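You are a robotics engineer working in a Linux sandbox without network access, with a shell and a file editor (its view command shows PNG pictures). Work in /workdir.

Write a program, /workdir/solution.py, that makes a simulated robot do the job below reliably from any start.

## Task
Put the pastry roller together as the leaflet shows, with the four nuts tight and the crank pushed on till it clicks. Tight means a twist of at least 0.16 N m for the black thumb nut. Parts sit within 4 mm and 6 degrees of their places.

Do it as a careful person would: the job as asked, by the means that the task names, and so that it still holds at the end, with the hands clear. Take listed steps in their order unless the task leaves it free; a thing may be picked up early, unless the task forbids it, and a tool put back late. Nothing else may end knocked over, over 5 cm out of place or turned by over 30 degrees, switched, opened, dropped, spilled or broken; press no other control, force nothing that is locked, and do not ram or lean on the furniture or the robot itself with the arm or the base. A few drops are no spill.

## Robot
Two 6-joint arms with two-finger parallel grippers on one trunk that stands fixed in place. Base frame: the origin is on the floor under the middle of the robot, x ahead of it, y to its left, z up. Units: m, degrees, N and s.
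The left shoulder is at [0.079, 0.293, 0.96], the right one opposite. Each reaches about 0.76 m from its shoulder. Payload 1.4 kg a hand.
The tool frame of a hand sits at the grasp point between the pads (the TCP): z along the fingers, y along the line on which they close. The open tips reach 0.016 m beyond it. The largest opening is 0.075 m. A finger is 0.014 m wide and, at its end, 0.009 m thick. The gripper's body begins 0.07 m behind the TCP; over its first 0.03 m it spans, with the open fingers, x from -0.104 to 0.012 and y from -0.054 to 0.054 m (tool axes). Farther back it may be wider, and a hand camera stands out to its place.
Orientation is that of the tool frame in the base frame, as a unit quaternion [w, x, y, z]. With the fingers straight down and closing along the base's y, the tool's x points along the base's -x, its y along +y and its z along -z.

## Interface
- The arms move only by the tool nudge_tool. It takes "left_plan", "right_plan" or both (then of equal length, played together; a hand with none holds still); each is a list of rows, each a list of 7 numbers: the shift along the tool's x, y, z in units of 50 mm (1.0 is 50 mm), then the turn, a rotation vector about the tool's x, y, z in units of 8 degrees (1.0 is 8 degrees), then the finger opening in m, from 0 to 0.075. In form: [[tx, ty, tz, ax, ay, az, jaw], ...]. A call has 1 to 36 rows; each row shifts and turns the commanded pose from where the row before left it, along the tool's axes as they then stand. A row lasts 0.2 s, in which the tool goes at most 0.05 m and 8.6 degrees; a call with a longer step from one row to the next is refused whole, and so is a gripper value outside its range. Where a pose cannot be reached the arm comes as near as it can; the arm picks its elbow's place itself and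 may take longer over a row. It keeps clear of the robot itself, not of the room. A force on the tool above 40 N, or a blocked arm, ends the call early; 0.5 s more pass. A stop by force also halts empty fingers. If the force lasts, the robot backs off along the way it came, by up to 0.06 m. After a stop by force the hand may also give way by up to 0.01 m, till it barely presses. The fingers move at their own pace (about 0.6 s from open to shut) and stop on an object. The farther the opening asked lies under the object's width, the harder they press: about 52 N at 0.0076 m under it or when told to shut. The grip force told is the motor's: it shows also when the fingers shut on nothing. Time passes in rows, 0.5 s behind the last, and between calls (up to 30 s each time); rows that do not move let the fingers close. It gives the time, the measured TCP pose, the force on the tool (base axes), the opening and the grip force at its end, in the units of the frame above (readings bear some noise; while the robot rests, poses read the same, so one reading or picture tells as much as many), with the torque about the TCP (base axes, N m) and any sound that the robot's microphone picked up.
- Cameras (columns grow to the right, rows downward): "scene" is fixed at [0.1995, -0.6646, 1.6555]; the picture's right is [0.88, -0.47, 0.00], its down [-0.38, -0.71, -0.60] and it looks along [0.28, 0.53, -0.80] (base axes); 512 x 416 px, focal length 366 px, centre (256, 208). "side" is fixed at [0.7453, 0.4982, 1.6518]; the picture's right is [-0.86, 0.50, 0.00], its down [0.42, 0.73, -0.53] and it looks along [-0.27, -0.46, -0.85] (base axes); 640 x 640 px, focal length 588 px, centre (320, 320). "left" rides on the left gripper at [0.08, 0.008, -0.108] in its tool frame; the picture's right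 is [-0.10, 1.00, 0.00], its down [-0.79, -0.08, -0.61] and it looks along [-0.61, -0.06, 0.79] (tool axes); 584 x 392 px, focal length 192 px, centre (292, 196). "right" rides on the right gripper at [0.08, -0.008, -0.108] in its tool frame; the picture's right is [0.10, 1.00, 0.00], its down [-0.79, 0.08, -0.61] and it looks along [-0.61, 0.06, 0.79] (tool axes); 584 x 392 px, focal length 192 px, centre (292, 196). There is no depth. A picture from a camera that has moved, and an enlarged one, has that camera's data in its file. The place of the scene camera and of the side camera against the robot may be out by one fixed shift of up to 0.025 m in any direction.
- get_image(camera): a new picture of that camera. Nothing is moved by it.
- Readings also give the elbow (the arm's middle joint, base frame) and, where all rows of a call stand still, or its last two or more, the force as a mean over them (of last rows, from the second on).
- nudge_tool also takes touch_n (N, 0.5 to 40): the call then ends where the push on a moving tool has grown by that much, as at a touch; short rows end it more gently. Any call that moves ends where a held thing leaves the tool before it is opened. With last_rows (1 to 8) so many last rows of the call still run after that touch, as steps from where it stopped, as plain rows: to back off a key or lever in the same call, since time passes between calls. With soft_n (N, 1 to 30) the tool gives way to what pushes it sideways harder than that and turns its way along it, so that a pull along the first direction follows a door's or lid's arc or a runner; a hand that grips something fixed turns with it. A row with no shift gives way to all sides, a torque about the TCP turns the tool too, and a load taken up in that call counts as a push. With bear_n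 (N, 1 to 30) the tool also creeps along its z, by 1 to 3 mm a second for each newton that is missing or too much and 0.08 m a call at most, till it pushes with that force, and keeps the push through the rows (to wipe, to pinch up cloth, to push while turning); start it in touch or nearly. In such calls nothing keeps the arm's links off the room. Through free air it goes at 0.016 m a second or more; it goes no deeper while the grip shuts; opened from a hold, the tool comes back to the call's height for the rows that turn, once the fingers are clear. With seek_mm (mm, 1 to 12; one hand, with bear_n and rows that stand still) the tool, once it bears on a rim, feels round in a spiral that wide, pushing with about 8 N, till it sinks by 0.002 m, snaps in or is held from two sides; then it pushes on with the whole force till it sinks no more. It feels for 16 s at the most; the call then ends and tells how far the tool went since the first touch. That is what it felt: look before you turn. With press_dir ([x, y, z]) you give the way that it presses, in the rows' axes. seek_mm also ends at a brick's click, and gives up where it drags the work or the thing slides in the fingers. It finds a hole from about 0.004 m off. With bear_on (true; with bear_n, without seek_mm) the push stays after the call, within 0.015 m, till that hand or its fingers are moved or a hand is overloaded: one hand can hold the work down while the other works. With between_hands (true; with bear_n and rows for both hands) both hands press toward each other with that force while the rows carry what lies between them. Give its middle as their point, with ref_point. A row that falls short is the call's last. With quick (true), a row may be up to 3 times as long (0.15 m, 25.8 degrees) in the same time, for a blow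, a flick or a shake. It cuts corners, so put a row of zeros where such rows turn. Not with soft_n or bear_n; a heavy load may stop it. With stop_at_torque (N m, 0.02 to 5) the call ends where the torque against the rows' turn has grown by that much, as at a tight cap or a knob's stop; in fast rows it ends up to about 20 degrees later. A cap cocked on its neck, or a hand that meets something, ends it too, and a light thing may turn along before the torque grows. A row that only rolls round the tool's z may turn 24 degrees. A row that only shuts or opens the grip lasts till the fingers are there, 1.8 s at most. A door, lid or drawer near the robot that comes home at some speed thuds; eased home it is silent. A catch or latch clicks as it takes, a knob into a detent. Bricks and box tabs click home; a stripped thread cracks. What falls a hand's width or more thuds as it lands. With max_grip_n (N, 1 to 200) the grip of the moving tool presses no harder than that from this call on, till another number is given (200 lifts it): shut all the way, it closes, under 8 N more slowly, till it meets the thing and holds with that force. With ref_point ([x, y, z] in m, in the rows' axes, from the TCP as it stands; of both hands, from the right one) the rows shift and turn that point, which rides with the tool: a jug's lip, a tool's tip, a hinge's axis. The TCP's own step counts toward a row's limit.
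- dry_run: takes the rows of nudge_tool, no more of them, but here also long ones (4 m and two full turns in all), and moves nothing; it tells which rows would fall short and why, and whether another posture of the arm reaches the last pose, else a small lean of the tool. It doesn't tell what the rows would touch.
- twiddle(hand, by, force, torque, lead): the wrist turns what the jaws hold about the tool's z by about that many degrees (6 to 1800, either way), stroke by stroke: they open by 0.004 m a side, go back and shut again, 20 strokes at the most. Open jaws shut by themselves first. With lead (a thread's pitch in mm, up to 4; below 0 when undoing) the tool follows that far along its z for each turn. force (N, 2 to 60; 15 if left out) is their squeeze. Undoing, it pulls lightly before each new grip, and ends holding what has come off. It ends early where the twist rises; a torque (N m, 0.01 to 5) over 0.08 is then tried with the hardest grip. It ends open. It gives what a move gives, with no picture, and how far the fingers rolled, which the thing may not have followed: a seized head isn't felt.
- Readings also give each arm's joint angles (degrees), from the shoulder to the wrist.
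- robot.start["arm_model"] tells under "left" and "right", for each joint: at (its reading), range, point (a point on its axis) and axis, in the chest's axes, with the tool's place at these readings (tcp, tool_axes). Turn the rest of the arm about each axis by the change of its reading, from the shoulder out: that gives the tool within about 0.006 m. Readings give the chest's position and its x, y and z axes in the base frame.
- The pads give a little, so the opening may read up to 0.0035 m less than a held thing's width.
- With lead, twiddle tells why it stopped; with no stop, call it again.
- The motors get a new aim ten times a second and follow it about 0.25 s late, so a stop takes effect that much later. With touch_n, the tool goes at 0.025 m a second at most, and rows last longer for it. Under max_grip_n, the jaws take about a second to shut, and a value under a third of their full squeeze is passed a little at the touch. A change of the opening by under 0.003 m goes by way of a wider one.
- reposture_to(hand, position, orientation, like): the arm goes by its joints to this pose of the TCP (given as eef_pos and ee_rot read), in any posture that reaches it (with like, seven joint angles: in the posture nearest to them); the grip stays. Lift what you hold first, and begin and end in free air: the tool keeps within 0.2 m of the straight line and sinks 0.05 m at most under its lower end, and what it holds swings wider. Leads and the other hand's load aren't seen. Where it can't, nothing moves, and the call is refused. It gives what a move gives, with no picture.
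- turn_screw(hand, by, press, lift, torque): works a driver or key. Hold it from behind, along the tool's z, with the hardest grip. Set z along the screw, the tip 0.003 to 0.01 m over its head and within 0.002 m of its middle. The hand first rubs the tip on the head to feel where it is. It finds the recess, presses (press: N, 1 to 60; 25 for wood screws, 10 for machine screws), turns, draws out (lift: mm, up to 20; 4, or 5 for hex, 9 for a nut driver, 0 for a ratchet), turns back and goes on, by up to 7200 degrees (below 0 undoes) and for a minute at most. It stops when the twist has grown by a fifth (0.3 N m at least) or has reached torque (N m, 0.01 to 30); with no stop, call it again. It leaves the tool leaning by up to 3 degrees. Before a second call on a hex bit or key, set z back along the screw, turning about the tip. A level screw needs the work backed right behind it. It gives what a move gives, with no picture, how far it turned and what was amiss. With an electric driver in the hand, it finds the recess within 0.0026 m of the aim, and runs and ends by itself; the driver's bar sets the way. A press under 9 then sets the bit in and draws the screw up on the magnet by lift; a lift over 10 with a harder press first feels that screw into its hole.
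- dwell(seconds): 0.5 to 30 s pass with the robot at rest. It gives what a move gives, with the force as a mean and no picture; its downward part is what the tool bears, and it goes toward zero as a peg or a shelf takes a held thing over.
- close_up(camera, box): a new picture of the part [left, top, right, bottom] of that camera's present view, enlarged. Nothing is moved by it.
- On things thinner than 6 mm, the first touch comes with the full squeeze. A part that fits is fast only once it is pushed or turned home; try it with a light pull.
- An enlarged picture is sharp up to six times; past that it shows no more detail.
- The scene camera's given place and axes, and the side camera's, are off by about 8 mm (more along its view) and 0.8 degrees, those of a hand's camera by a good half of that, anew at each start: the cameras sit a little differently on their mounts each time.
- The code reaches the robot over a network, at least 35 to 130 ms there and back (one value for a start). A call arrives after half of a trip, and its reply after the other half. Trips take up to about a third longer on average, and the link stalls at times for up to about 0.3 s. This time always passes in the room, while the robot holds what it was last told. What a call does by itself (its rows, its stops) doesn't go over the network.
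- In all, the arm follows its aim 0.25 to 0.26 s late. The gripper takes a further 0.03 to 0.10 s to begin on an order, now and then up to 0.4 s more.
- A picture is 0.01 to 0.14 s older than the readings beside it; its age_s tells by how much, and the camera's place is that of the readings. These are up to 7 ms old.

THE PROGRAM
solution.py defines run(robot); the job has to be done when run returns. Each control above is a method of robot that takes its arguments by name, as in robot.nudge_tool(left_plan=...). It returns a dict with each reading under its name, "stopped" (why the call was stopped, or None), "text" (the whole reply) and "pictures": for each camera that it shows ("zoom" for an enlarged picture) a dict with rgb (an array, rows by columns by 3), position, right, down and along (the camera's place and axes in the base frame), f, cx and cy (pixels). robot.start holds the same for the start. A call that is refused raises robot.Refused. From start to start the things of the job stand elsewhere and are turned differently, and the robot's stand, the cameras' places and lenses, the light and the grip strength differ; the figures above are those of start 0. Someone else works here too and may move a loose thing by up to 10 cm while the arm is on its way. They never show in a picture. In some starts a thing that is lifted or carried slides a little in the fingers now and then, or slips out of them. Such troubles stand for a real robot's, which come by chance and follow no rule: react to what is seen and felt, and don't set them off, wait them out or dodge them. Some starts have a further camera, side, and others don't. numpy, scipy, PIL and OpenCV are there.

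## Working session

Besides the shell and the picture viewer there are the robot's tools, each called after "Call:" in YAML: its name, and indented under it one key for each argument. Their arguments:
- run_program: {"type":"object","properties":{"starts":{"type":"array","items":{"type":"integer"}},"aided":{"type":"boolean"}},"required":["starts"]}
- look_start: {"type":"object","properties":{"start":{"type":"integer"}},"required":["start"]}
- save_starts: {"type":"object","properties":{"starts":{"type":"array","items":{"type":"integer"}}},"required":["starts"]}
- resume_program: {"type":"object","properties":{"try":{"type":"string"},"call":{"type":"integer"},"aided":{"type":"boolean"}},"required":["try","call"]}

Start 0 reads:
t: 0.0
left_eef_pos: [0.3516, 0.1793, 0.9649]
left_ee_rot: [0.002, -0.001, 1.0, -0.004]
left_contact_force: [0.2, 0.8, 0.0]
left_torque: [0.0, -0.02, -0.01]
left_finger_gap: 0.0751
left_grasp_force: 0.0
left_joint angles: [19.6, 18.4, 0.0, 86.6, 74.7, 89.6, 19.7]
left_elbow: [0.1585, 0.2648, 1.2131]
right_eef_pos: [0.2702, -0.4521, 0.9625]
right_ee_rot: [-0.004, 0.001, 1.0, -0.005]
right_contact_force: [-0.3, -0.7, -0.3]
right_torque: [0.0, -0.01, 0.0]
right_finger_gap: 0.075
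right_grasp_force: 0.0
right_joint angles: [-30.5, 5.5, 0.0, 102.9, 71.7, 90.7, -30.3]
right_elbow: [0.0997, -0.3212, 1.2231]
chest position: [-0.0002, 0.0, 0.96]
chest axes: [[1.0, 0.0, 0.0], [0.0, 1.0, 0.0], [0.0, 0.0, 1.0]]
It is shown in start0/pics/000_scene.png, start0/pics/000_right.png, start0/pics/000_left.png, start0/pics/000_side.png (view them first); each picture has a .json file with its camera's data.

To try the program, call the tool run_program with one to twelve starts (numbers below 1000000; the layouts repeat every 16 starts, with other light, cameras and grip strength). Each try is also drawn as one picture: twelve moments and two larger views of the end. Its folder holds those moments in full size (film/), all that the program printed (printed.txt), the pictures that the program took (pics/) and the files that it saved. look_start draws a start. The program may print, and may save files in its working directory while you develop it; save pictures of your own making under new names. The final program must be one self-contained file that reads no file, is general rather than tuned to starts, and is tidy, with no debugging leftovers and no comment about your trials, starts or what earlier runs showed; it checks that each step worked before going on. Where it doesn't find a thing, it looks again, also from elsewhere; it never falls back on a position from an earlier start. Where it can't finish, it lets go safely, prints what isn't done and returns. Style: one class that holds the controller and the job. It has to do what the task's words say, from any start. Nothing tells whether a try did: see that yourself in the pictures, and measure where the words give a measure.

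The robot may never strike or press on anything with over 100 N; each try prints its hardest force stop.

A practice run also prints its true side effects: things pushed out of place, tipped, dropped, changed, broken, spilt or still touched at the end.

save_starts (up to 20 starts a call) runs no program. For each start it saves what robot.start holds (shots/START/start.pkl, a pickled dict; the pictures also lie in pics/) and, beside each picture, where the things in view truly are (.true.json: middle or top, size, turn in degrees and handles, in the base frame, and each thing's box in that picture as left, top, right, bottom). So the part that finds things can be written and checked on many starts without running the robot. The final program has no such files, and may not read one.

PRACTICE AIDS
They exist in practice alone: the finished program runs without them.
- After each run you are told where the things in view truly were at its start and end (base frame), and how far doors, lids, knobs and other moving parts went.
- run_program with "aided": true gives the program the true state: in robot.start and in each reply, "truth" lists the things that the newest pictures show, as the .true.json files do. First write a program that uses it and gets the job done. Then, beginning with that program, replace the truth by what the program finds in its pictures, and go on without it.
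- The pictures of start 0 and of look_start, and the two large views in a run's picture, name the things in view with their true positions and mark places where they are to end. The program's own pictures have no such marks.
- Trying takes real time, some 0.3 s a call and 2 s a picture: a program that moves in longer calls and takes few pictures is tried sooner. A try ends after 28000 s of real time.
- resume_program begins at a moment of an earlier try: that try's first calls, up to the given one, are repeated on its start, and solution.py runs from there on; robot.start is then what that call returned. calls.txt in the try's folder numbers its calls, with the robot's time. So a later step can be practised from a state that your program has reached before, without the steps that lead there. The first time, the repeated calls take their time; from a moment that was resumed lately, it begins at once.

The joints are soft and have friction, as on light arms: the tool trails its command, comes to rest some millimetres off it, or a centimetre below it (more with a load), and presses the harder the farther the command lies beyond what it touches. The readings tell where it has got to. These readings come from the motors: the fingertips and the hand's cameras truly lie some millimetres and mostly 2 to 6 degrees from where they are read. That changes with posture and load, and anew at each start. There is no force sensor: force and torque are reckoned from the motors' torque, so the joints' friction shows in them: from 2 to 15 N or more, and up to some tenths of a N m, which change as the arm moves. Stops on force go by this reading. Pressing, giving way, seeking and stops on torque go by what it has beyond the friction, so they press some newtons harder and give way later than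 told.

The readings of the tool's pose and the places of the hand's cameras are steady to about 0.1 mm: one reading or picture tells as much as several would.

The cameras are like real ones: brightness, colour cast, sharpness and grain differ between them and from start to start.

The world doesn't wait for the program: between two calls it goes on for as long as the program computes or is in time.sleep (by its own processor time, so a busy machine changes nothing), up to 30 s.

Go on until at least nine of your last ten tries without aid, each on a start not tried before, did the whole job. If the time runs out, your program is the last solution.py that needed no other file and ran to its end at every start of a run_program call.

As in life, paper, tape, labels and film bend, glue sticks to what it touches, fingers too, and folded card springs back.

```bash
cd /workdir; ls -laR . | head -50; cat start0/pics/*.json; nproc; free -g
```

```text
.:
total 16
drwxr-xr-x  4 agent agent 4096 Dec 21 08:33 .
drwxr-xr-x 22 root  root  4096 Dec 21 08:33 ..
drwxr-xr-x  2 agent agent 4096 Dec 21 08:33 pics
drwxr-xr-x  3 agent agent 4096 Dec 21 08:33 start0

./pics:
total 8
drwxr-xr-x 2 agent agent 4096 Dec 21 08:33 .
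drwxr-xr-x 4 agent agent 4096 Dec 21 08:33 ..

./start0:
total 12
drwxr-xr-x 3 agent agent 4096 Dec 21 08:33 .
drwxr-xr-x 4 agent agent 4096 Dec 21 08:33 ..
drwxr-xr-x 2 agent agent 4096 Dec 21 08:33 pics

./start0/pics:
total 1540
drwxr-xr-x 2 agent agent   4096 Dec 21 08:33 .
drwxr-xr-x 3 agent agent   4096 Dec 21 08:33 ..
-rw-r--r-- 1 agent agent    199 Jan  1  1970 000_left.json
-rw-r--r-- 1 agent agent 308981 Jan  1  1970 000_left.png
-rw-r--r-- 1 agent agent    199 Jan  1  1970 000_right.json
-rw-r--r-- 1 agent agent 290946 Jan  1  1970 000_right.png
-rw-r--r-- 1 agent agent    199 Jan  1  1970 000_scene.json
-rw-r--r-- 1 agent agent 332193 Jan  1  1970 000_scene.png
-rw-r--r-- 1 agent agent    197 Jan  1  1970 000_side.json
-rw-r--r-- 1 agent agent 608316 Jan  1  1970 000_side.png
{"position": [0.2723, 0.1877, 1.0712], "right": [0.0956, 0.9954, -0.0086], "down": [0.7852, -0.0701, 0.6153], "along": [0.6119, -0.0655, -0.7882], "f": 192.1, "cx": 292.0, "cy": 196.0, "age_s": 0.02}{"position": [0.1915, -0.4586, 1.072], "right": [-0.0962, 0.9953, -0.0101], "down": [0.7923, 0.0826, 0.6045], "along": [0.6026, 0.0502, -0.7965], "f": 192.1, "cx": 292.0, "cy": 196.0, "age_s": 0.018}{"position": [0.1995, -0.6646, 1.6555], "right": [0.8822, -0.4708, 0.0], "down": [-0.3782, -0.7086, -0.5956], "along": [0.2805, 0.5255, -0.8032], "f": 365.5, "cx": 256.0, "cy": 208.0, "age_s": 0.028}{"position": [0.7453, 0.4982, 1.6518], "right": [-0.8644, 0.5028, 0.0], "down": [0.425, 0.7307, -0.5343], "along": [-0.2687, -0.4619, -0.8453], "f": 588.4, "cx": 320.0, "cy": 320.0, "age_s": 0.025}2
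               total        used        free      shared  buff/cache   available
Mem:               3           0           3           0           0           3
Swap:              0           0           0
```

View /workdir/start0/pics/000_scene.png

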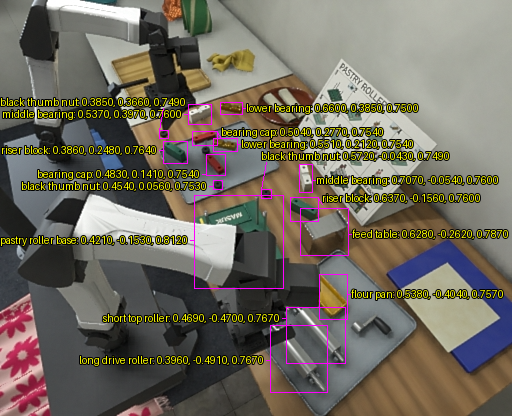

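View /workdir/start0/pics/000_side.png

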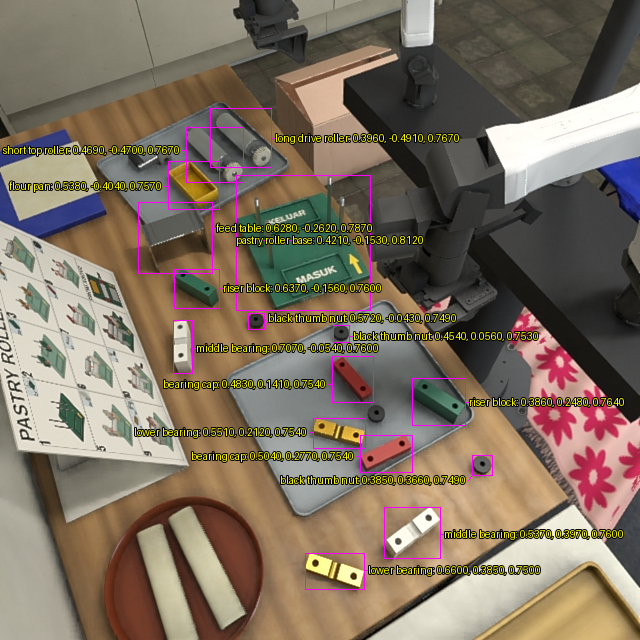

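View /workdir/start0/pics/000_left.png

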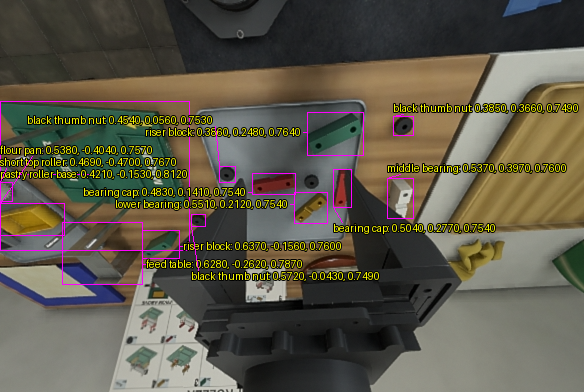

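View /workdir/start0/pics/000_right.png

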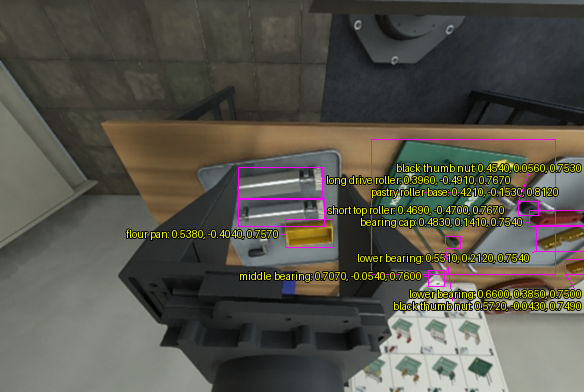

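Call:
save_starts:
  starts: [0,1,2,3,4,5,6,7,8,9,10,11,12,13,14,15]

```text
shots/0: start.pkl, pics/000_scene.true.json, pics/000_right.true.json, pics/000_left.true.json, pics/000_side.true.json
shots/1: start.pkl, pics/000_scene.true.json, pics/000_right.true.json, pics/000_left.true.json, pics/000_side.true.json
shots/2: start.pkl, pics/000_scene.true.json, pics/000_right.true.json, pics/000_left.true.json, pics/000_side.true.json
shots/3: start.pkl, pics/000_scene.true.json, pics/000_right.true.json, pics/000_left.true.json, pics/000_side.true.json
shots/4: start.pkl, pics/000_scene.true.json, pics/000_right.true.json, pics/000_left.true.json, pics/000_side.true.json
shots/5: start.pkl, pics/000_scene.true.json, pics/000_right.true.json, pics/000_left.true.json, pics/000_side.true.json
shots/6: start.pkl, pics/000_scene.true.json, pics/000_right.true.json, pics/000_left.true.json, pics/000_side.true.json
shots/7: start.pkl, pics/000_scene.true.json, pics/000_right.true.json, pics/000_left.true.json, pics/000_side.true.json
shots/8: start.pkl, pics/000_scene.true.json, pics/000_right.true.json, pics/000_left.true.json, pics/000_side.true.json
shots/9: start.pkl, pics/000_scene.true.json, pics/000_right.true.json, pics/000_left.true.json, pics/000_side.true.json
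shots/10: start.pkl, pics/000_scene.true.json, pics/000_right.true.json, pics/000_left.true.json, pics/000_side.true.json
shots/11: start.pkl, pics/000_scene.true.json, pics/000_right.true.json, pics/000_left.true.json, pics/000_side.true.json
shots/12: start.pkl, pics/000_scene.true.json, pics/000_right.true.json, pics/000_left.true.json, pics/000_side.true.json
shots/13: start.pkl, pics/000_scene.true.json, pics/000_right.true.json, pics/000_left.true.json, pics/000_side.true.json
shots/14: start.pkl, pics/000_scene.true.json, pics/000_right.true.json, pics/000_left.true.json, pics/000_side.true.json
shots/15: start.pkl, pics/000_scene.true.json, pics/000_right.true.json, pics/000_left.true.json, pics/000_side.true.json
```

```bash
cd /workdir; ls -R . | head -60; python3 -c "import sys; print(sys.version)"; pip list 2>/dev/null
```

```text
.:
pics
shots
start0

./pics:

./shots:
0
1
10
11
12
13
14
15
2
3
4
5
6
7
8
9

./shots/0:
pics
start.pkl

./shots/0/pics:
000_left.json
000_left.png
000_left.true.json
000_right.json
000_right.png
000_right.true.json
000_scene.json
000_scene.png
000_scene.true.json
000_side.json
000_side.png
000_side.true.json

./shots/1:
pics
start.pkl

./shots/1/pics:
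000_left.json
000_left.png
000_left.true.json
000_right.json
000_right.png
000_right.true.json
000_scene.json
000_scene.png
000_scene.true.json
000_side.json
000_side.png
000_side.true.json
3.13.15 (main, Aug  5 2026, 12:25:43) [GCC 15.3.0]
```

```bash
cd /workdir; cat shots/0/pics/000_side.true.json; echo; python3 -c "
import pickle,numpy as np, cv2, scipy, PIL
print(np.__version__, cv2.__version__, scipy.__version__, PIL.__version__)
s=pickle.load(open('shots/0/start.pkl','rb'))
for k,v in s.items():
    if k=='pictures':
        for c,p in v.items(): print(c,{a:(b if a!='rgb' else b.shape) for a,b in p.items()})
    else: print(k,repr(v))
"; python3 -c "import torch" ; python3 -c "import mujoco"; python3 -c "import sklearn"; python3 -c "import matplotlib"; python3 -c "import numba"; which gcc cc g++ clang
```

```text
{"time_s": 0.0, "things": [{"name": "pastry roller base", "centre": [0.421, -0.153, 0.812], "size": [0.19, 0.23, 0.145], "yaw": 173.0, "tilt": 0, "foot_top_z": [0.74, 0.885], "box": [236, 175, 370, 310]}, {"name": "riser block", "centre": [0.386, 0.248, 0.764], "size": [0.022, 0.08, 0.04], "yaw": -156.0, "tilt": 0, "foot_top_z": [0.744, 0.784], "box": [412, 378, 465, 425]}, {"name": "riser block", "centre": [0.637, -0.156, 0.76], "size": [0.022, 0.08, 0.04], "yaw": -153.0, "tilt": 0, "foot_top_z": [0.74, 0.78], "box": [174, 269, 219, 308]}, {"name": "lower bearing", "centre": [0.551, 0.212, 0.754], "size": [0.022, 0.08, 0.02], "yaw": 45.0, "tilt": 0, "foot_top_z": [0.744, 0.764], "box": [313, 418, 365, 448]}, {"name": "lower bearing", "centre": [0.66, 0.385, 0.75], "size": [0.022, 0.08, 0.02], "yaw": 43.0, "tilt": 0, "foot_top_z": [0.74, 0.76], "box": [305, 553, 364, 589]}, {"name": "middle bearing", "centre": [0.537, 0.397, 0.76], "size": [0.022, 0.08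, 0.04], "yaw": -85.0, "tilt": 0, "foot_top_z": [0.74, 0.78], "box": [384, 507, 440, 558]}, {"name": "middle bearing", "centre": [0.707, -0.054, 0.76], "size": [0.022, 0.08, 0.04], "yaw": -21.0, "tilt": 0, "foot_top_z": [0.74, 0.78], "box": [173, 320, 192, 373]}, {"name": "bearing cap", "centre": [0.483, 0.141, 0.754], "size": [0.022, 0.08, 0.02], "yaw": -173.0, "tilt": 0, "foot_top_z": [0.744, 0.764], "box": [332, 356, 373, 402]}, {"name": "bearing cap", "centre": [0.504, 0.277, 0.754], "size": [0.022, 0.08, 0.02], "yaw": 86.0, "tilt": 0, "foot_top_z": [0.744, 0.764], "box": [360, 435, 412, 472]}, {"name": "long drive roller", "centre": [0.396, -0.491, 0.767], "size": [0.039, 0.039, 0.2], "yaw": -171.0, "tilt": 90, "foot_top_z": [0.745, 0.789], "box": [210, 108, 271, 167]}, {"name": "short top roller", "centre": [0.469, -0.47, 0.767], "size": [0.039, 0.039, 0.182], "yaw": -171.0, "tilt": 90, "foot_top_z": [0.745, 0.789], "box": [186, 127, 243, 182]}, {"name": "feed table", "centre": [0.628, -0.262, 0.787], "size": [0.108, 0.054, 0.094], "yaw": 175.0, "tilt": 0, "foot_top_z": [0.74, 0.834], "box": [138, 202, 212, 273]}, {"name": "flour pan", "centre": [0.538, -0.404, 0.757], "size": [0.108, 0.054, 0.026], "yaw": -81.0, "tilt": 0, "foot_top_z": [0.744, 0.77], "box": [168, 161, 219, 209]}, {"name": "black thumb nut", "centre": [0.385, 0.366, 0.749], "size": [0.028, 0.028, 0.018], "yaw": 37.0, "tilt": 0, "foot_top_z": [0.74, 0.758], "box": [472, 455, 492, 475]}, {"name": "black thumb nut", "centre": [0.572, -0.043, 0.749], "size": [0.028, 0.028, 0.018], "yaw": -73.0, "tilt": 0, "foot_top_z": [0.74, 0.758], "box": [248, 313, 264, 329]}, {"name": "black thumb nut", "centre": [0.454, 0.056, 0.753], "size": [0.028, 0.028, 0.018], "yaw": 50.0, "tilt": 0, "foot_top_z": [0.744, 0.762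], "box": [333, 325, 349, 342]}]}
2.3.5 4.12.0 1.16.1 12.3.0
stopped None
text 't: 0.0\nleft_eef_pos: [0.3516, 0.1793, 0.9649]\nleft_ee_rot: [0.002, -0.001, 1.0, -0.004]\nleft_contact_force: [0.2, 0.8, 0.0]\nleft_torque: [0.0, -0.02, -0.01]\nleft_finger_gap: 0.0751\nleft_grasp_force: 0.0\nleft_joint angles: [19.6, 18.4, 0.0, 86.6, 74.7, 89.6, 19.7]\nleft_elbow: [0.1585, 0.2648, 1.2131]\nright_eef_pos: [0.2702, -0.4521, 0.9625]\nright_ee_rot: [-0.004, 0.001, 1.0, -0.005]\nright_contact_force: [-0.3, -0.7, -0.3]\nright_torque: [0.0, -0.01, 0.0]\nright_finger_gap: 0.075\nright_grasp_force: 0.0\nright_joint angles: [-30.5, 5.5, 0.0, 102.9, 71.7, 90.7, -30.3]\nright_elbow: [0.0997, -0.3212, 1.2231]\nchest position: [-0.0002, 0.0, 0.96]\nchest axes: [[1.0, 0.0, 0.0], [0.0, 1.0, 0.0], [0.0, 0.0, 1.0]]'
t 0.0
left_eef_pos [0.3516, 0.1793, 0.9649]
left_ee_rot [0.002, -0.001, 1.0, -0.004]
left_contact_force [0.2, 0.8, 0.0]
left_torque [0.0, -0.02, -0.01]
left_finger_gap 0.0751
left_grasp_force 0.0
left_joint angles [19.6, 18.4, 0.0, 86.6, 74.7, 89.6, 19.7]
left_elbow [0.1585, 0.2648, 1.2131]
right_eef_pos [0.2702, -0.4521, 0.9625]
right_ee_rot [-0.004, 0.001, 1.0, -0.005]
right_contact_force [-0.3, -0.7, -0.3]
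right_torque [0.0, -0.01, 0.0]
right_finger_gap 0.075
right_grasp_force 0.0
right_joint angles [-30.5, 5.5, 0.0, 102.9, 71.7, 90.7, -30.3]
right_elbow [0.0997, -0.3212, 1.2231]
chest position [-0.0002, 0.0, 0.96]
chest axes [[1.0, 0.0, 0.0], [0.0, 1.0, 0.0], [0.0, 0.0, 1.0]]
scene {'position': array([ 0.1995, -0.6646,  1.6555]), 'right': array([ 0.8822, -0.4708,  0.    ]), 'down': array([-0.3782, -0.7086, -0.5956]), 'along': array([ 0.2805,  0.5255, -0.8032]), 'f': 365.5, 'cx': 256.0, 'cy': 208.0, 'age_s': 0.028, 'rgb': (416, 512, 3)}
right {'position': array([ 0.1915, -0.4586,  1.072 ]), 'right': array([-0.0962,  0.9953, -0.0101]), 'down': array([0.7923, 0.0826, 0.6045]), 'along': array([ 0.6026,  0.0502, -0.7965]), 'f': 192.1, 'cx': 292.0, 'cy': 196.0, 'age_s': 0.018, 'rgb': (392, 584, 3)}
left {'position': array([0.2723, 0.1877, 1.0712]), 'right': array([ 0.0956,  0.9954, -0.0086]), 'down': array([ 0.7852, -0.0701,  0.6153]), 'along': array([ 0.6119, -0.0655, -0.7882]), 'f': 192.1, 'cx': 292.0, 'cy': 196.0, 'age_s': 0.02, 'rgb': (392, 584, 3)}
side {'position': array([0.7453, 0.4982, 1.6518]), 'right': array([-0.8644,  0.5028,  0.    ]), 'down': array([ 0.425 ,  0.7307, -0.5343]), 'along': array([-0.2687, -0.4619, -0.8453]), 'f': 588.4, 'cx': 320.0, 'cy': 320.0, 'age_s': 0.025, 'rgb': (640, 640, 3)}
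arm_model {'left': {'at': [19.61, 18.37, 0.0, 86.61, 74.71, 89.63, 19.68], 'range': [[-148.0, 173.0], [-88.0, 118.0], [0.0, 0.0], [2.0, 175.0], [-88.0, 88.0], [2.0, 178.0], [-118.0, 118.0]], 'point': [[0.06, 0.3, -0.0409], [0.0788, 0.2933, 0.0], [0.0788, 0.2933, 0.0], [0.1572, 0.2653, 0.2505], [0.3947, 0.1807, 0.2452], [0.4323, 0.1673, 0.1714], [0.3952, 0.1803, 0.1359]], 'axis': [[0.0, 0.0, -1.0], [0.3357, 0.942, 0.0], [0.0, 0.0, 0.0], [0.3357, 0.942, 0.0], [0.3357, 0.942, 0.0], [0.942, -0.3357, 0.0055], [-0.003, 0.0079, 1.0]], 'slides': [False, False, False, False, False, False, False], 'tcp': [0.3516, 0.1792, 0.0048], 'tool_axes': [[-1.0, -0.0012, -0.003], [-0.0012, 1.0, -0.0079], [0.003, -0.0079, -1.0]]}, 'right': {'at': [-30.48, 5.53, 0.0, 102.86, 71.75, 90.73, -30.35], 'range': [[-148.0, 173.0], [-88.0, 118.0], [0.0, 0.0], [2.0, 175.0], [-88.0, 88.0], [2.0, 178.0], [-118.0, 118.0]], 'point': [[0.06, -0.3, -0.0409], [0.0772, -0.3101, 0.0], [0.0772, -0.3101, 0.0], [0.0992, -0.323, 0.2628], [0.3158, -0.4505, 0.2424], [0.3497, -0.4705, 0.1684], [0.3154, -0.4508, 0.1331]], 'axis': [[0.0, 0.0, 1.0], [0.5072, 0.8618, 0.0], [0.0, 0.0, 0.0], [0.5072, 0.8618, 0.0], [0.5072, 0.8618, 0.0], [-0.8618, 0.5072, 0.0022], [-0.0084, -0.0098, -0.9999]], 'slides': [False, False, False, False, False, False, False], 'tcp': [0.2703, -0.452, 0.0025], 'tool_axes': [[-1.0, 0.0023, 0.0084], [0.0022, 1.0, -0.0099], [-0.0084, -0.0098, -0.9999]]}}Traceback (most recent call last):
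  File "<string>", line 1, in <module>
    import torch
ModuleNotFoundError: No module named 'torch'
Traceback (most recent call last):
  File "<string>", line 1, in <module>
    import sklearn
ModuleNotFoundError: No module named 'sklearn'
Traceback (most recent call last):
  File "<string>", line 1, in <module>
    import matplotlib
ModuleNotFoundError: No module named 'matplotlib'
Traceback (most recent call last):
  File "<string>", line 1, in <module>
    import numba
ModuleNotFoundError: No module named 'numba'
which: no gcc in (/usr/local/sbin:/usr/local/bin:/usr/sbin:/usr/bin:/sbin:/bin)
which: no cc in (/usr/local/sbin:/usr/local/bin:/usr/sbin:/usr/bin:/sbin:/bin)
which: no g++ in (/usr/local/sbin:/usr/local/bin:/usr/sbin:/usr/bin:/sbin:/bin)
which: no clang in (/usr/local/sbin:/usr/local/bin:/usr/sbin:/usr/bin:/sbin:/bin)
```

```bash
cd /workdir; mkdir -p v; python3 -c "
import pickle,numpy as np, cv2
ims=[]
for i in range(16):
    s=pickle.load(open(f'shots/{i}/start.pkl','rb'))
    print(i, {c:(p['rgb'].shape,p['f'],p['position'].round(2).tolist()) for c,p in s['pictures'].items() if c in('scene','side')}, s['left_eef_pos'], s['right_eef_pos'], s['chest position'], s['pictures']['left']['f'], s['pictures']['left']['rgb'].shape)
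    ims.append(s['pictures']['scene']['rgb'][:,:,::-1])
for k in range(2):
    a=ims[k*8:k*8+8]
    cv2.imwrite(f'v/scenes{k}.png',np.vstack([np.hstack(a[:4]),np.hstack(a[4:])]))
"
```

```text
0 {'scene': ((416, 512, 3), 365.5, [0.2, -0.66, 1.66]), 'side': ((640, 640, 3), 588.4, [0.75, 0.5, 1.65])} [0.3516, 0.1793, 0.9649] [0.2702, -0.4521, 0.9625] [-0.0002, 0.0, 0.96] 192.1 (392, 584, 3)
1 {'scene': ((416, 512, 3), 571.5, [-0.15, 1.09, 2.15]), 'side': ((640, 640, 3), 773.2, [0.03, 0.76, 1.42])} [0.3158, 0.233, 0.9625] [0.283, -0.4321, 0.9618] [0.0001, -0.0, 0.9599] 192.1 (392, 584, 3)
2 {'scene': ((416, 512, 3), 446.0, [0.81, 0.58, 1.54]), 'side': ((640, 640, 3), 580.8, [0.23, -0.04, 1.84])} [0.2681, 0.4531, 1.0116] [0.2918, -0.1599, 0.9871] [0.0001, -0.0, 0.96] 192.1 (392, 584, 3)
3 {'scene': ((416, 512, 3), 521.7, [0.03, -0.82, 1.38]), 'side': ((640, 640, 3), 607.5, [0.76, -0.5, 1.68])} [0.2914, 0.4161, 0.9607] [0.2868, -0.1713, 0.9947] [-0.0001, -0.0, 0.9601] 192.1 (392, 584, 3)
4 {'scene': ((416, 512, 3), 571.5, [0.54, 1.08, 1.61]), 'side': ((640, 640, 3), 589.5, [0.21, -0.18, 1.84])} [0.2702, 0.4557, 0.9629] [0.2545, -0.4693, 1.0229] [-0.0, 0.0, 0.9601] 192.1 (392, 584, 3)
5 {'scene': ((416, 512, 3), 397.8, [0.29, -0.68, 1.64]), 'side': ((640, 640, 3), 879.2, [0.74, 1.0, 1.63])} [0.2739, 0.4445, 1.0023] [0.2492, -0.4811, 0.962] [-0.0002, -0.0, 0.96] 192.1 (392, 584, 3)
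6 {'scene': ((416, 512, 3), 508.7, [0.11, -0.78, 1.36]), 'side': ((640, 640, 3), 648.7, [0.8, 0.63, 1.52])} [0.2756, 0.4477, 0.9623] [0.2927, -0.1598, 1.019] [-0.0001, -0.0001, 0.96] 192.1 (392, 584, 3)
7 {'scene': ((416, 512, 3), 495.7, [0.17, -0.78, 1.46]), 'side': ((640, 640, 3), 645.8, [0.52, 0.7, 1.46])} [0.3108, 0.114, 0.9643] [0.3492, -0.1839, 0.9648] [-0.0, -0.0, 0.96] 192.1 (392, 584, 3)
8 {'scene': ((416, 512, 3), 465.1, [0.71, 0.42, 1.67]), 'side': ((640, 640, 3), 586.0, [0.09, 0.08, 1.83])} [0.3041, 0.3934, 0.9626] [0.2843, -0.2733, 0.9919] [0.0002, -0.0002, 0.96] 192.1 (392, 584, 3)
9 {'scene': ((416, 512, 3), 481.0, [0.58, 0.64, 1.41]), 'side': ((640, 640, 3), 742.4, [0.07, -0.9, 1.41])} [0.2725, 0.0296, 0.9651] [0.2832, -0.2766, 0.964] [0.0001, 0.0001, 0.9601] 192.1 (392, 584, 3)
10 {'scene': ((416, 512, 3), 571.5, [0.72, 1.42, 1.78]), 'side': ((640, 640, 3), 652.4, [0.23, -0.78, 1.39])} [0.2525, 0.4765, 1.006] [0.3079, -0.1295, 1.0137] [-0.0001, -0.0, 0.96] 192.1 (392, 584, 3)
11 {'scene': ((416, 512, 3), 397.4, [0.72, -0.47, 1.56]), 'side': ((640, 640, 3), 879.2, [-0.03, 1.3, 2.08])} [0.3224, 0.2267, 1.0167] [0.2668, -0.0549, 0.9639] [0.0001, 0.0, 0.96] 192.1 (392, 584, 3)
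12 {'scene': ((416, 512, 3), 452.4, [0.65, 0.45, 1.7]), 'side': ((640, 640, 3), 879.2, [-0.35, 1.5, 1.5])} [0.3191, 0.0954, 0.9654] [0.3083, -0.1232, 0.9642] [0.0, -0.0001, 0.96] 192.1 (392, 584, 3)
13 {'scene': ((416, 512, 3), 391.7, [0.72, -0.61, 1.68]), 'side': ((640, 640, 3), 879.2, [-0.24, -1.04, 2.26])} [0.2876, 0.4272, 1.0124] [0.2325, -0.4932, 1.022] [-0.0, -0.0, 0.9601] 192.1 (392, 584, 3)
14 {'scene': ((416, 512, 3), 449.3, [0.76, 0.5, 1.57]), 'side': ((640, 640, 3), 879.2, [-0.33, -1.22, 1.94])} [0.2932, 0.4195, 0.9625] [0.3342, -0.2111, 0.9637] [0.0001, -0.0, 0.9598] 192.1 (392, 584, 3)
15 {'scene': ((416, 512, 3), 461.9, [0.81, 0.35, 1.72]), 'side': ((640, 640, 3), 737.4, [0.18, 0.43, 1.72])} [0.2761, 0.444, 0.963] [0.3292, -0.2187, 0.9642] [0.0, -0.0001, 0.9602] 192.1 (392, 584, 3)
```

View /workdir/v/scenes0.png

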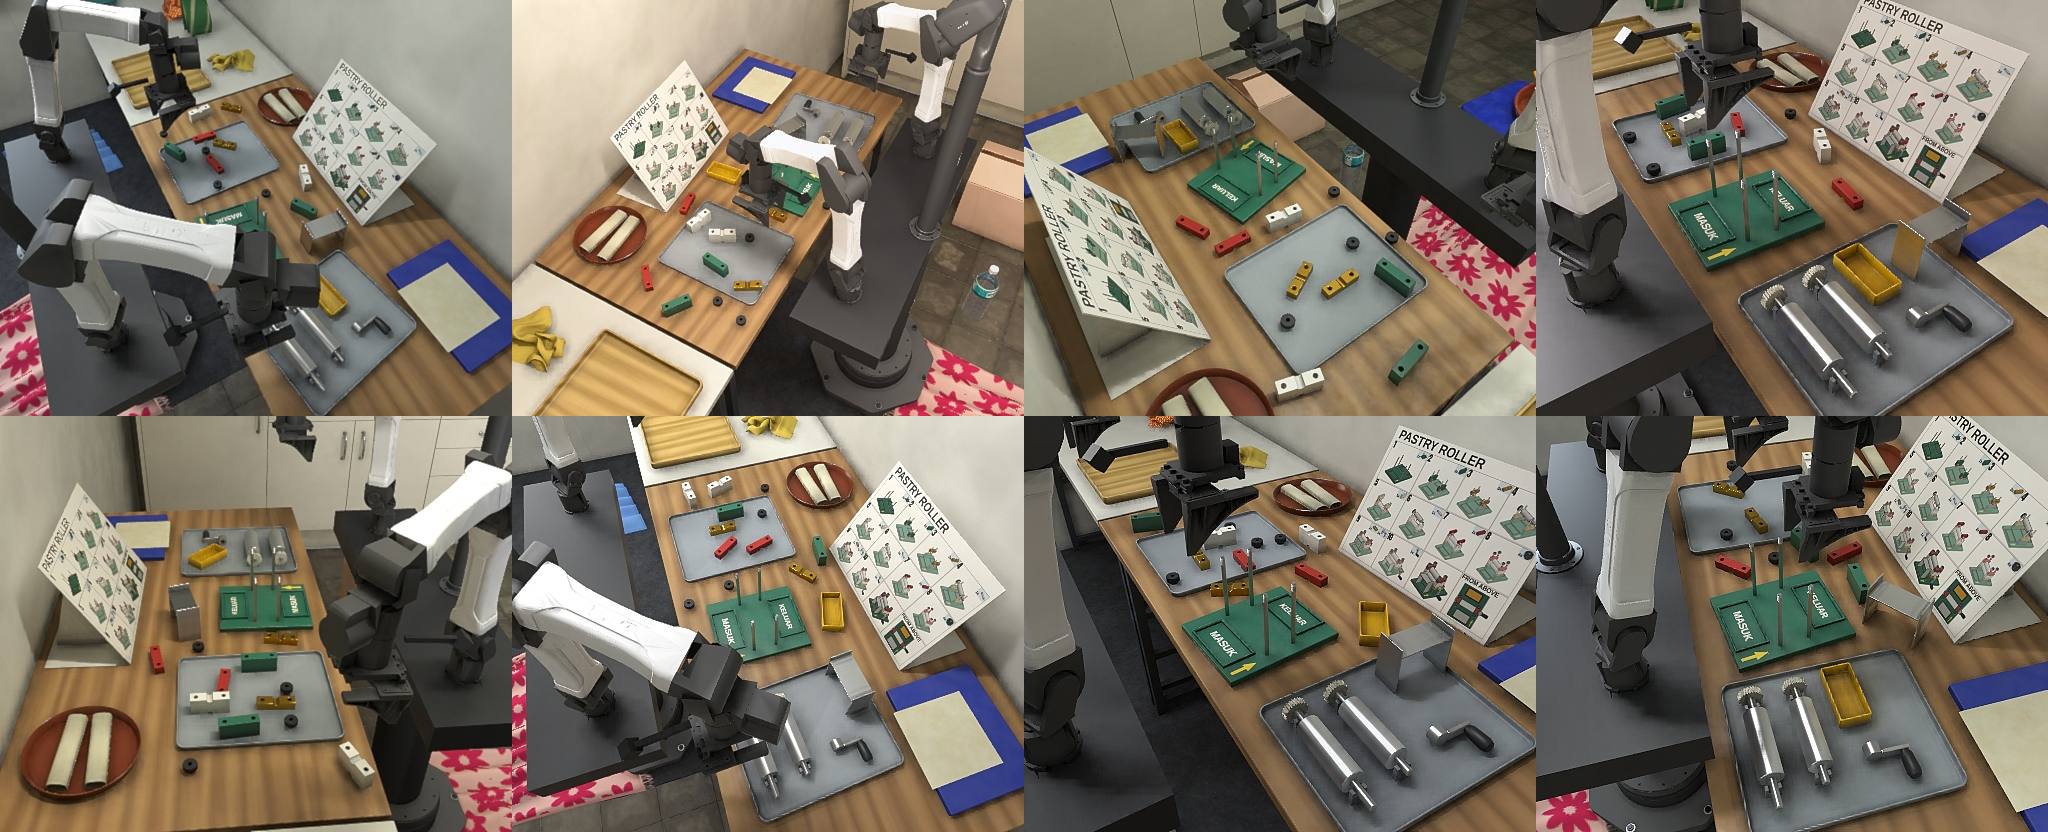

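View /workdir/v/scenes1.png

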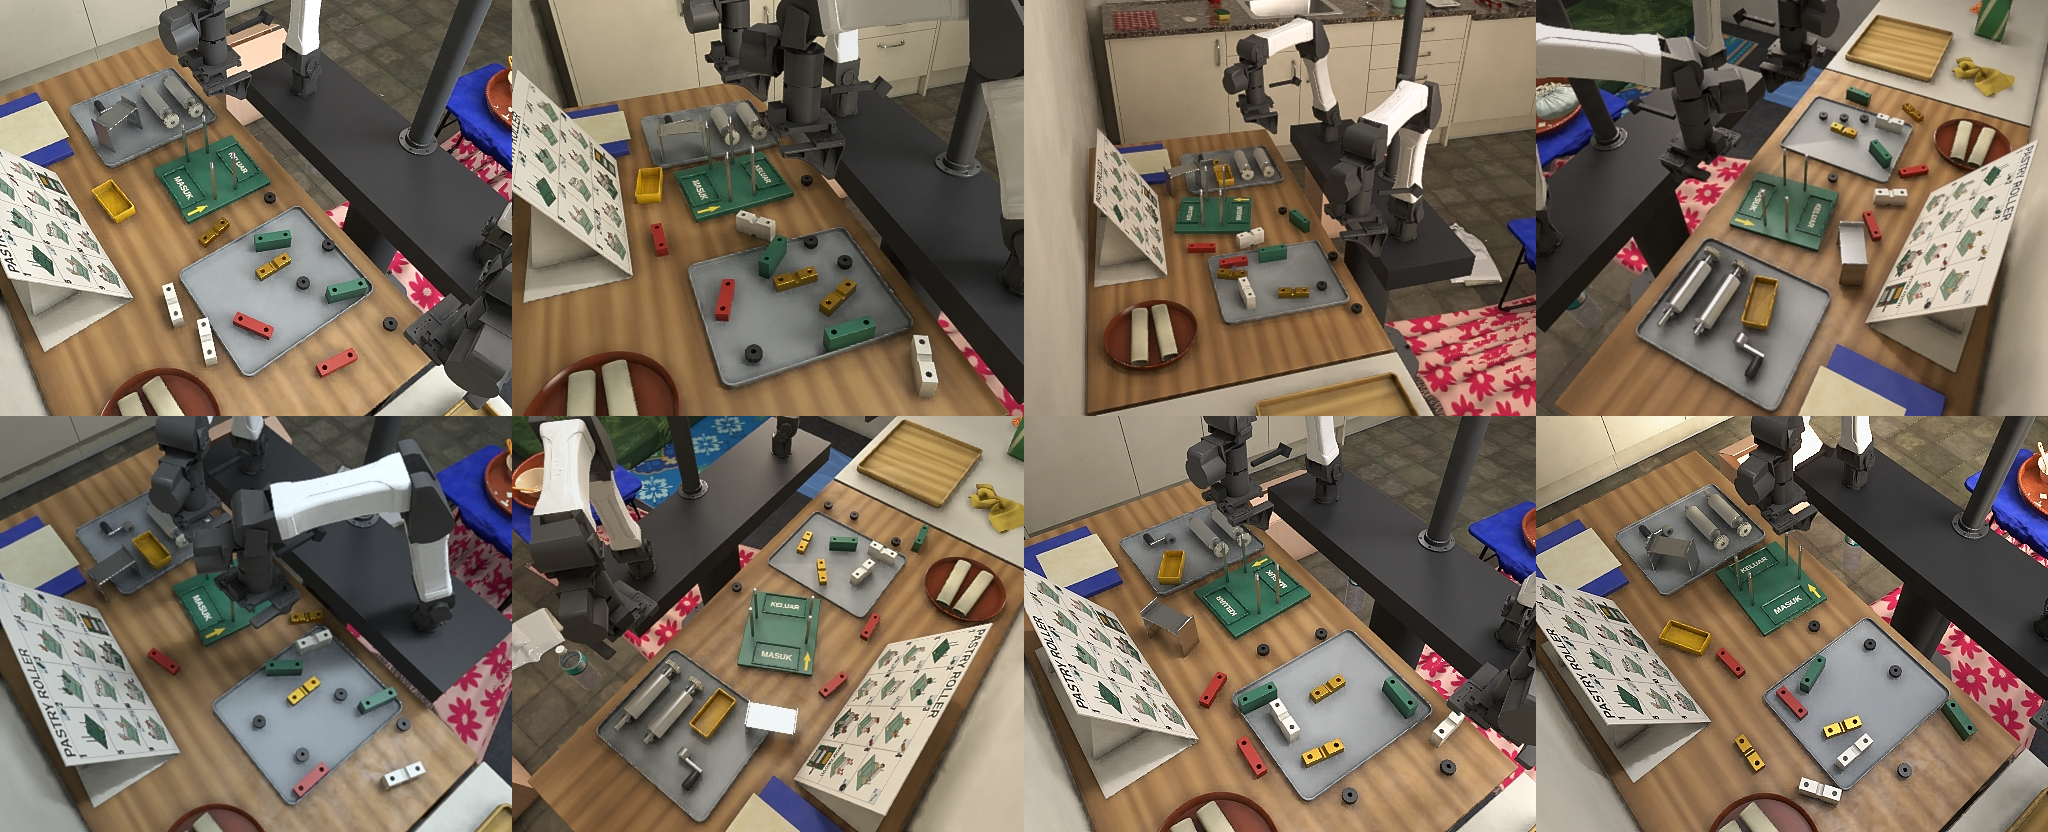

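```bash
cd /workdir; cat > solution.py <<'EOF'
import numpy as np, cv2
def run(robot):
    print(robot.start.get('truth'))
    for n,(cam,box) in enumerate([('scene',[270,0,500,200]),('scene',[280,0,390,90]),('scene',[370,20,490,120]),('scene',[270,60,380,160]),('scene',[350,100,460,205]),('scene',[120,130,330,290]),('scene',[190,230,480,416]),('scene',[340,180,450,290]),('scene',[360,285,450,345]),('scene',[210,250,370,400]),('scene',[70,80,260,190])]):
        r=robot.close_up(camera=cam,box=box)
        print(r['text'], {k:{a:(b if a!='rgb' else b.shape) for a,b in v.items()} for k,v in r['pictures'].items()})
EOF
```

```text
(no output)
```

Call:
run_program:
  starts: [3]
  aided: true

```text
start 3: the program ran to its end; ended at 1 s after 11 calls; force stops 0; side effects: none; picture: runs/002_start3/film.png
truly, at the start (base frame, m): pastry roller base middle [0.352, -0.164, 0.812], turned -93.0 degrees; riser block middle [0.397, 0.264, 0.764], turned 96.0 degrees; riser block middle [0.387, 0.063, 0.764], turned -94.0 degrees; lower bearing middle [0.349, 0.167, 0.754], turned 174.0 degrees; lower bearing middle [0.507, 0.365, 0.75], turned 137.0 degrees; middle bearing middle [0.597, -0.067, 0.76], turned -24.0 degrees; middle bearing middle [0.414, 0.167, 0.764], turned 99.0 degrees; bearing cap middle [0.493, 0.12, 0.754], turned 160.0 degrees; bearing cap middle [0.548, -0.218, 0.75], turned 175.0 degrees; long drive roller middle [0.286, -0.467, 0.767], turned 180.0 degrees; short top roller middle [0.361, -0.458, 0.767], turned 180.0 degrees; feed table middle [0.554, -0.425, 0.789], turned 2.0 degrees; flour pan middle [0.44, -0.405, 0.757], turned -90.0 degrees; black thumb nut middle [0.488, 0.261, 0.753], turned -9.0 degrees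; black thumb nut middle [0.266, 0.201, 0.753], turned 145.0 degrees; black thumb nut middle [0.625, 0.1, 0.749], turned 77.0 degrees
truly, at the end (base frame, m): pastry roller base middle [0.352, -0.164, 0.812], turned -93.0 degrees; riser block middle [0.397, 0.264, 0.764], turned 96.0 degrees; riser block middle [0.387, 0.063, 0.764], turned -94.0 degrees; lower bearing middle [0.349, 0.167, 0.754], turned 174.0 degrees; lower bearing middle [0.507, 0.365, 0.75], turned 137.0 degrees; middle bearing middle [0.597, -0.067, 0.76], turned -24.0 degrees; middle bearing middle [0.414, 0.167, 0.764], turned 99.0 degrees; bearing cap middle [0.493, 0.12, 0.754], turned 160.0 degrees; bearing cap middle [0.548, -0.218, 0.75], turned 175.0 degrees; long drive roller middle [0.286, -0.467, 0.767], turned 180.0 degrees; short top roller middle [0.361, -0.458, 0.767], turned 180.0 degrees; feed table middle [0.554, -0.425, 0.789], turned 2.0 degrees; flour pan middle [0.44, -0.405, 0.757], turned -90.0 degrees; black thumb nut middle [0.488, 0.261, 0.753], turned -9.0 degrees; black thumb nut middle [0.266, 0.201, 0.753], turned 145.0 degrees; black thumb nut middle [0.625, 0.1, 0.749], turned 77.0 degrees
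d cy of its own {'zoom': {'position': array([ 0.0296, -0.821 ,  1.3821]), 'right': array([ 0.8339, -0.5519,  0.    ]), 'down': array([-0.3538, -0.5345, -0.7675]), 'along': array([ 0.4236,  0.64  , -0.641 ]), 'f': 2170.2, 'cx': -31.0, 'cy': 615.7, 'age_s': 0.085, 'rgb': (416, 512, 3)}}
3.96 times; it has an f, cx and cy of its own {'zoom': {'position': array([ 0.0296, -0.821 ,  1.3821]), 'right': array([ 0.8339, -0.5519,  0.    ]), 'down': array([-0.3538, -0.5345, -0.7675]), 'along': array([ 0.4236,  0.64  , -0.641 ]), 'f': 2066.9, 'cx': -334.3, 'cy': 427.9, 'age_s': 0.069, 'rgb': (416, 512, 3)}}
2.44 times; it has an f, cx and cy of its own {'zoom': {'position': array([ 0.0296, -0.821 ,  1.3821]), 'right': array([ 0.8339, -0.5519,  0.    ]), 'down': array([-0.3538, -0.5345, -0.7675]), 'along': array([ 0.4236,  0.64  , -0.641 ]), 'f': 1271.9, 'cx': 331.6, 'cy': 203.1, 'age_s': 0.063, 'rgb': (416, 512, 3)}}
1.77 times; it has an f, cx and cy of its own {'zoom': {'position': array([ 0.0296, -0.821 ,  1.3821]), 'right': array([ 0.8339, -0.5519,  0.    ]), 'down': array([-0.3538, -0.5345, -0.7675]), 'along': array([ 0.4236,  0.64  , -0.641 ]), 'f': 921.0, 'cx': 116.5, 'cy': 48.8, 'age_s': 0.056, 'rgb': (416, 512, 3)}}
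3.78 times; it has an f, cx and cy of its own {'zoom': {'position': array([ 0.0296, -0.821 ,  1.3821]), 'right': array([ 0.8339, -0.5519,  0.    ]), 'down': array([-0.3538, -0.5345, -0.7675]), 'along': array([ 0.4236,  0.64  , -0.641 ]), 'f': 1972.9, 'cx': -269.7, 'cy': 105.9, 'age_s': 0.116, 'rgb': (416, 512, 3)}}
5.69 times; it has an f, cx and cy of its own {'zoom': {'position': array([ 0.0296, -0.821 ,  1.3821]), 'right': array([ 0.8339, -0.5519,  0.    ]), 'down': array([-0.3538, -0.5345, -0.7675]), 'along': array([ 0.4236,  0.64  , -0.641 ]), 'f': 2967.8, 'cx': -591.6, 'cy': -400.7, 'age_s': 0.11, 'rgb': (416, 512, 3)}}
2.77 times; it has an f, cx and cy of its own {'zoom': {'position': array([ 0.0296, -0.821 ,  1.3821]), 'right': array([ 0.8339, -0.5519,  0.    ]), 'down': array([-0.3538, -0.5345, -0.7675]), 'along': array([ 0.4236,  0.64  , -0.641 ]), 'f': 1446.8, 'cx': 161.7, 'cy': -116.5, 'age_s': 0.103, 'rgb': (416, 512, 3)}}
2.69 times; it has an f, cx and cy of its own {'zoom': {'position': array([ 0.0296, -0.821 ,  1.3821]), 'right': array([ 0.8339, -0.5519,  0.    ]), 'down': array([-0.3538, -0.5345, -0.7675]), 'along': array([ 0.4236,  0.64  , -0.641 ]), 'f': 1405.8, 'cx': 501.2, 'cy': 404.7, 'age_s': 0.097, 'rgb': (416, 512, 3)}}
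```

```bash
cd /workdir; ls -R runs | head -80; head -c 3000 runs/002_start3/printed.txt; cat runs/002_start3/calls.txt
```

```text
runs:
002_start3

runs/002_start3:
calls.txt
film
film.png
pics
printed.txt
solution.py

runs/002_start3/film:
00_0s.png
01_0s.png
02_0s.png
03_0s.png
04_0s.png
05_0s.png
06_1s.png
07_1s.png
08_1s.png
09_1s.png
10_1s.png
11_1s.png

runs/002_start3/pics:
000_left.json
000_left.png
000_right.json
000_right.png
000_scene.json
000_scene.png
000_side.json
000_side.png
001_zoom.json
001_zoom.png
002_zoom.json
002_zoom.png
003_zoom.json
003_zoom.png
004_zoom.json
004_zoom.png
005_zoom.json
005_zoom.png
006_zoom.json
006_zoom.png
007_zoom.json
007_zoom.png
008_zoom.json
008_zoom.png
009_zoom.json
009_zoom.png
010_zoom.json
010_zoom.png
011_zoom.json
011_zoom.png
[{'name': 'pastry roller base', 'centre': [0.352, -0.164, 0.812], 'size': [0.19, 0.23, 0.145], 'yaw': -93.0, 'tilt': 0, 'foot_top_z': [0.74, 0.885]}, {'name': 'riser block', 'centre': [0.397, 0.264, 0.764], 'size': [0.022, 0.08, 0.04], 'yaw': 96.0, 'tilt': 0, 'foot_top_z': [0.744, 0.784]}, {'name': 'riser block', 'centre': [0.387, 0.063, 0.764], 'size': [0.022, 0.08, 0.04], 'yaw': -94.0, 'tilt': 0, 'foot_top_z': [0.744, 0.784]}, {'name': 'lower bearing', 'centre': [0.349, 0.167, 0.754], 'size': [0.022, 0.08, 0.02], 'yaw': 174.0, 'tilt': 0, 'foot_top_z': [0.744, 0.764]}, {'name': 'lower bearing', 'centre': [0.507, 0.365, 0.75], 'size': [0.022, 0.08, 0.02], 'yaw': 137.0, 'tilt': 0, 'foot_top_z': [0.74, 0.76]}, {'name': 'middle bearing', 'centre': [0.597, -0.067, 0.76], 'size': [0.022, 0.08, 0.04], 'yaw': -24.0, 'tilt': 0, 'foot_top_z': [0.74, 0.78]}, {'name': 'middle bearing', 'centre': [0.414, 0.167, 0.764], 'size': [0.022, 0.08, 0.04], 'yaw': 99.0, 'tilt': 0, 'foot_top_z': [0.744, 0.784]},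 {'name': 'bearing cap', 'centre': [0.493, 0.12, 0.754], 'size': [0.022, 0.08, 0.02], 'yaw': 160.0, 'tilt': 0, 'foot_top_z': [0.744, 0.764]}, {'name': 'bearing cap', 'centre': [0.548, -0.218, 0.75], 'size': [0.022, 0.08, 0.02], 'yaw': 175.0, 'tilt': 0, 'foot_top_z': [0.74, 0.76]}, {'name': 'long drive roller', 'centre': [0.286, -0.467, 0.767], 'size': [0.039, 0.039, 0.2], 'yaw': 180.0, 'tilt': 90, 'foot_top_z': [0.745, 0.789]}, {'name': 'short top roller', 'centre': [0.361, -0.458, 0.767], 'size': [0.039, 0.039, 0.182], 'yaw': 180.0, 'tilt': 90, 'foot_top_z': [0.745, 0.789]}, {'name': 'feed table', 'centre': [0.554, -0.425, 0.789], 'size': [0.108, 0.054, 0.094], 'yaw': 2.0, 'tilt': 2, 'foot_top_z': [0.74, 0.838]}, {'name': 'flour pan', 'centre': [0.44, -0.405, 0.757], 'size': [0.108, 0.054, 0.026], 'yaw': -90.0, 'tilt': 0, 'foot_top_z': [0.744, 0.77]}, {'name': 'black thumb nut', 'centre': [0.488, 0.261, 0.753], 'size': [0.028, 0.028, 0.018], 'yaw': -9.0, 'tilt': 0, 'foot_top_z': [0.744, 0.762]}, {'name': 'black thumb nut', 'centre': [0.266, 0.201, 0.753], 'size': [0.028, 0.028, 0.018], 'yaw': 145.0, 'tilt': 0, 'foot_top_z': [0.744, 0.762]}, {'name': 'black thumb nut', 'centre': [0.625, 0.1, 0.749], 'size': [0.028, 0.028, 0.018], 'yaw': 77.0, 'tilt': 0, 'foot_top_z': [0.74, 0.758]}]
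2.08 times; it has an f, cx and cy of its own {'zoom': {'position': array([ 0.0296, -0.821 ,  1.3821]), 'right': array([ 0.8339, -0.5519,  0.    ]), 'down': array([-0.3538, -0.5345, -0.7675]), 'along': array([ 0.4236,  0.64  , -0.641 ]), 'f': 1085.1, 'cx': -12.3, 'cy': 432.6, 'age_s': 0.105, 'rgb': (416, 512, 3)}}
4.62 times; it has an f, cx and cy of its own {'zoom': {'position': array([ 0.0296, -0.821 ,  1.3821]), 'right': array([ 0.8339, -0.5519,  0.    ]), 'down': array([-0.3538, -0.5345, -0.7675]), 'along': array([ 0.4236,  0.64  , -0.641 ]), 'f': 2411.3, 'cx': -109.2, 'cy': 961.4, 'age_s': 0.098, 'rgb': (416, 512, 3)}}
4.16 times; it has an f, cx and cy of its own {'zoom': {'po1 0.1 s close_up
2 0.1 s close_up
3 0.2 s close_up
4 0.2 s close_up
5 0.3 s close_up
6 0.3 s close_up
7 0.4 s close_up
8 0.5 s close_up
9 0.5 s close_up
10 0.6 s close_up
11 0.7 s close_up
```

```bash
cd /workdir; cat > mont.py <<'EOF'
import sys, cv2, numpy as np
def mont(files, out, cols=2, scale=1.0):
    ims=[cv2.imread(f) if isinstance(f,str) else f for f in files]
    if scale!=1: ims=[cv2.resize(i,None,fx=scale,fy=scale,interpolation=cv2.INTER_CUBIC if scale>1 else cv2.INTER_AREA) for i in ims]
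    h=max(i.shape[0] for i in ims); w=max(i.shape[1] for i in ims)
    rows=(len(ims)+cols-1)//cols
    o=np.zeros((rows*h,cols*w,3),np.uint8)
    for k,i in enumerate(ims):
        o[(k//cols)*h:(k//cols)*h+i.shape[0],(k%cols)*w:(k%cols)*w+i.shape[1]]=i
    cv2.imwrite(out,o)
if __name__=='__main__':
    mont(sys.argv[4:],sys.argv[1],int(sys.argv[2]),float(sys.argv[3]))
EOF
python3 mont.py v/a.png 2 1.8 runs/002_start3/pics/00[2-5]_zoom.png;python3 mont.py v/b.png 3 1.3 runs/002_start3/pics/00[6-9]_zoom.png runs/002_start3/pics/01*_zoom.png
```

```text
(no output)
```

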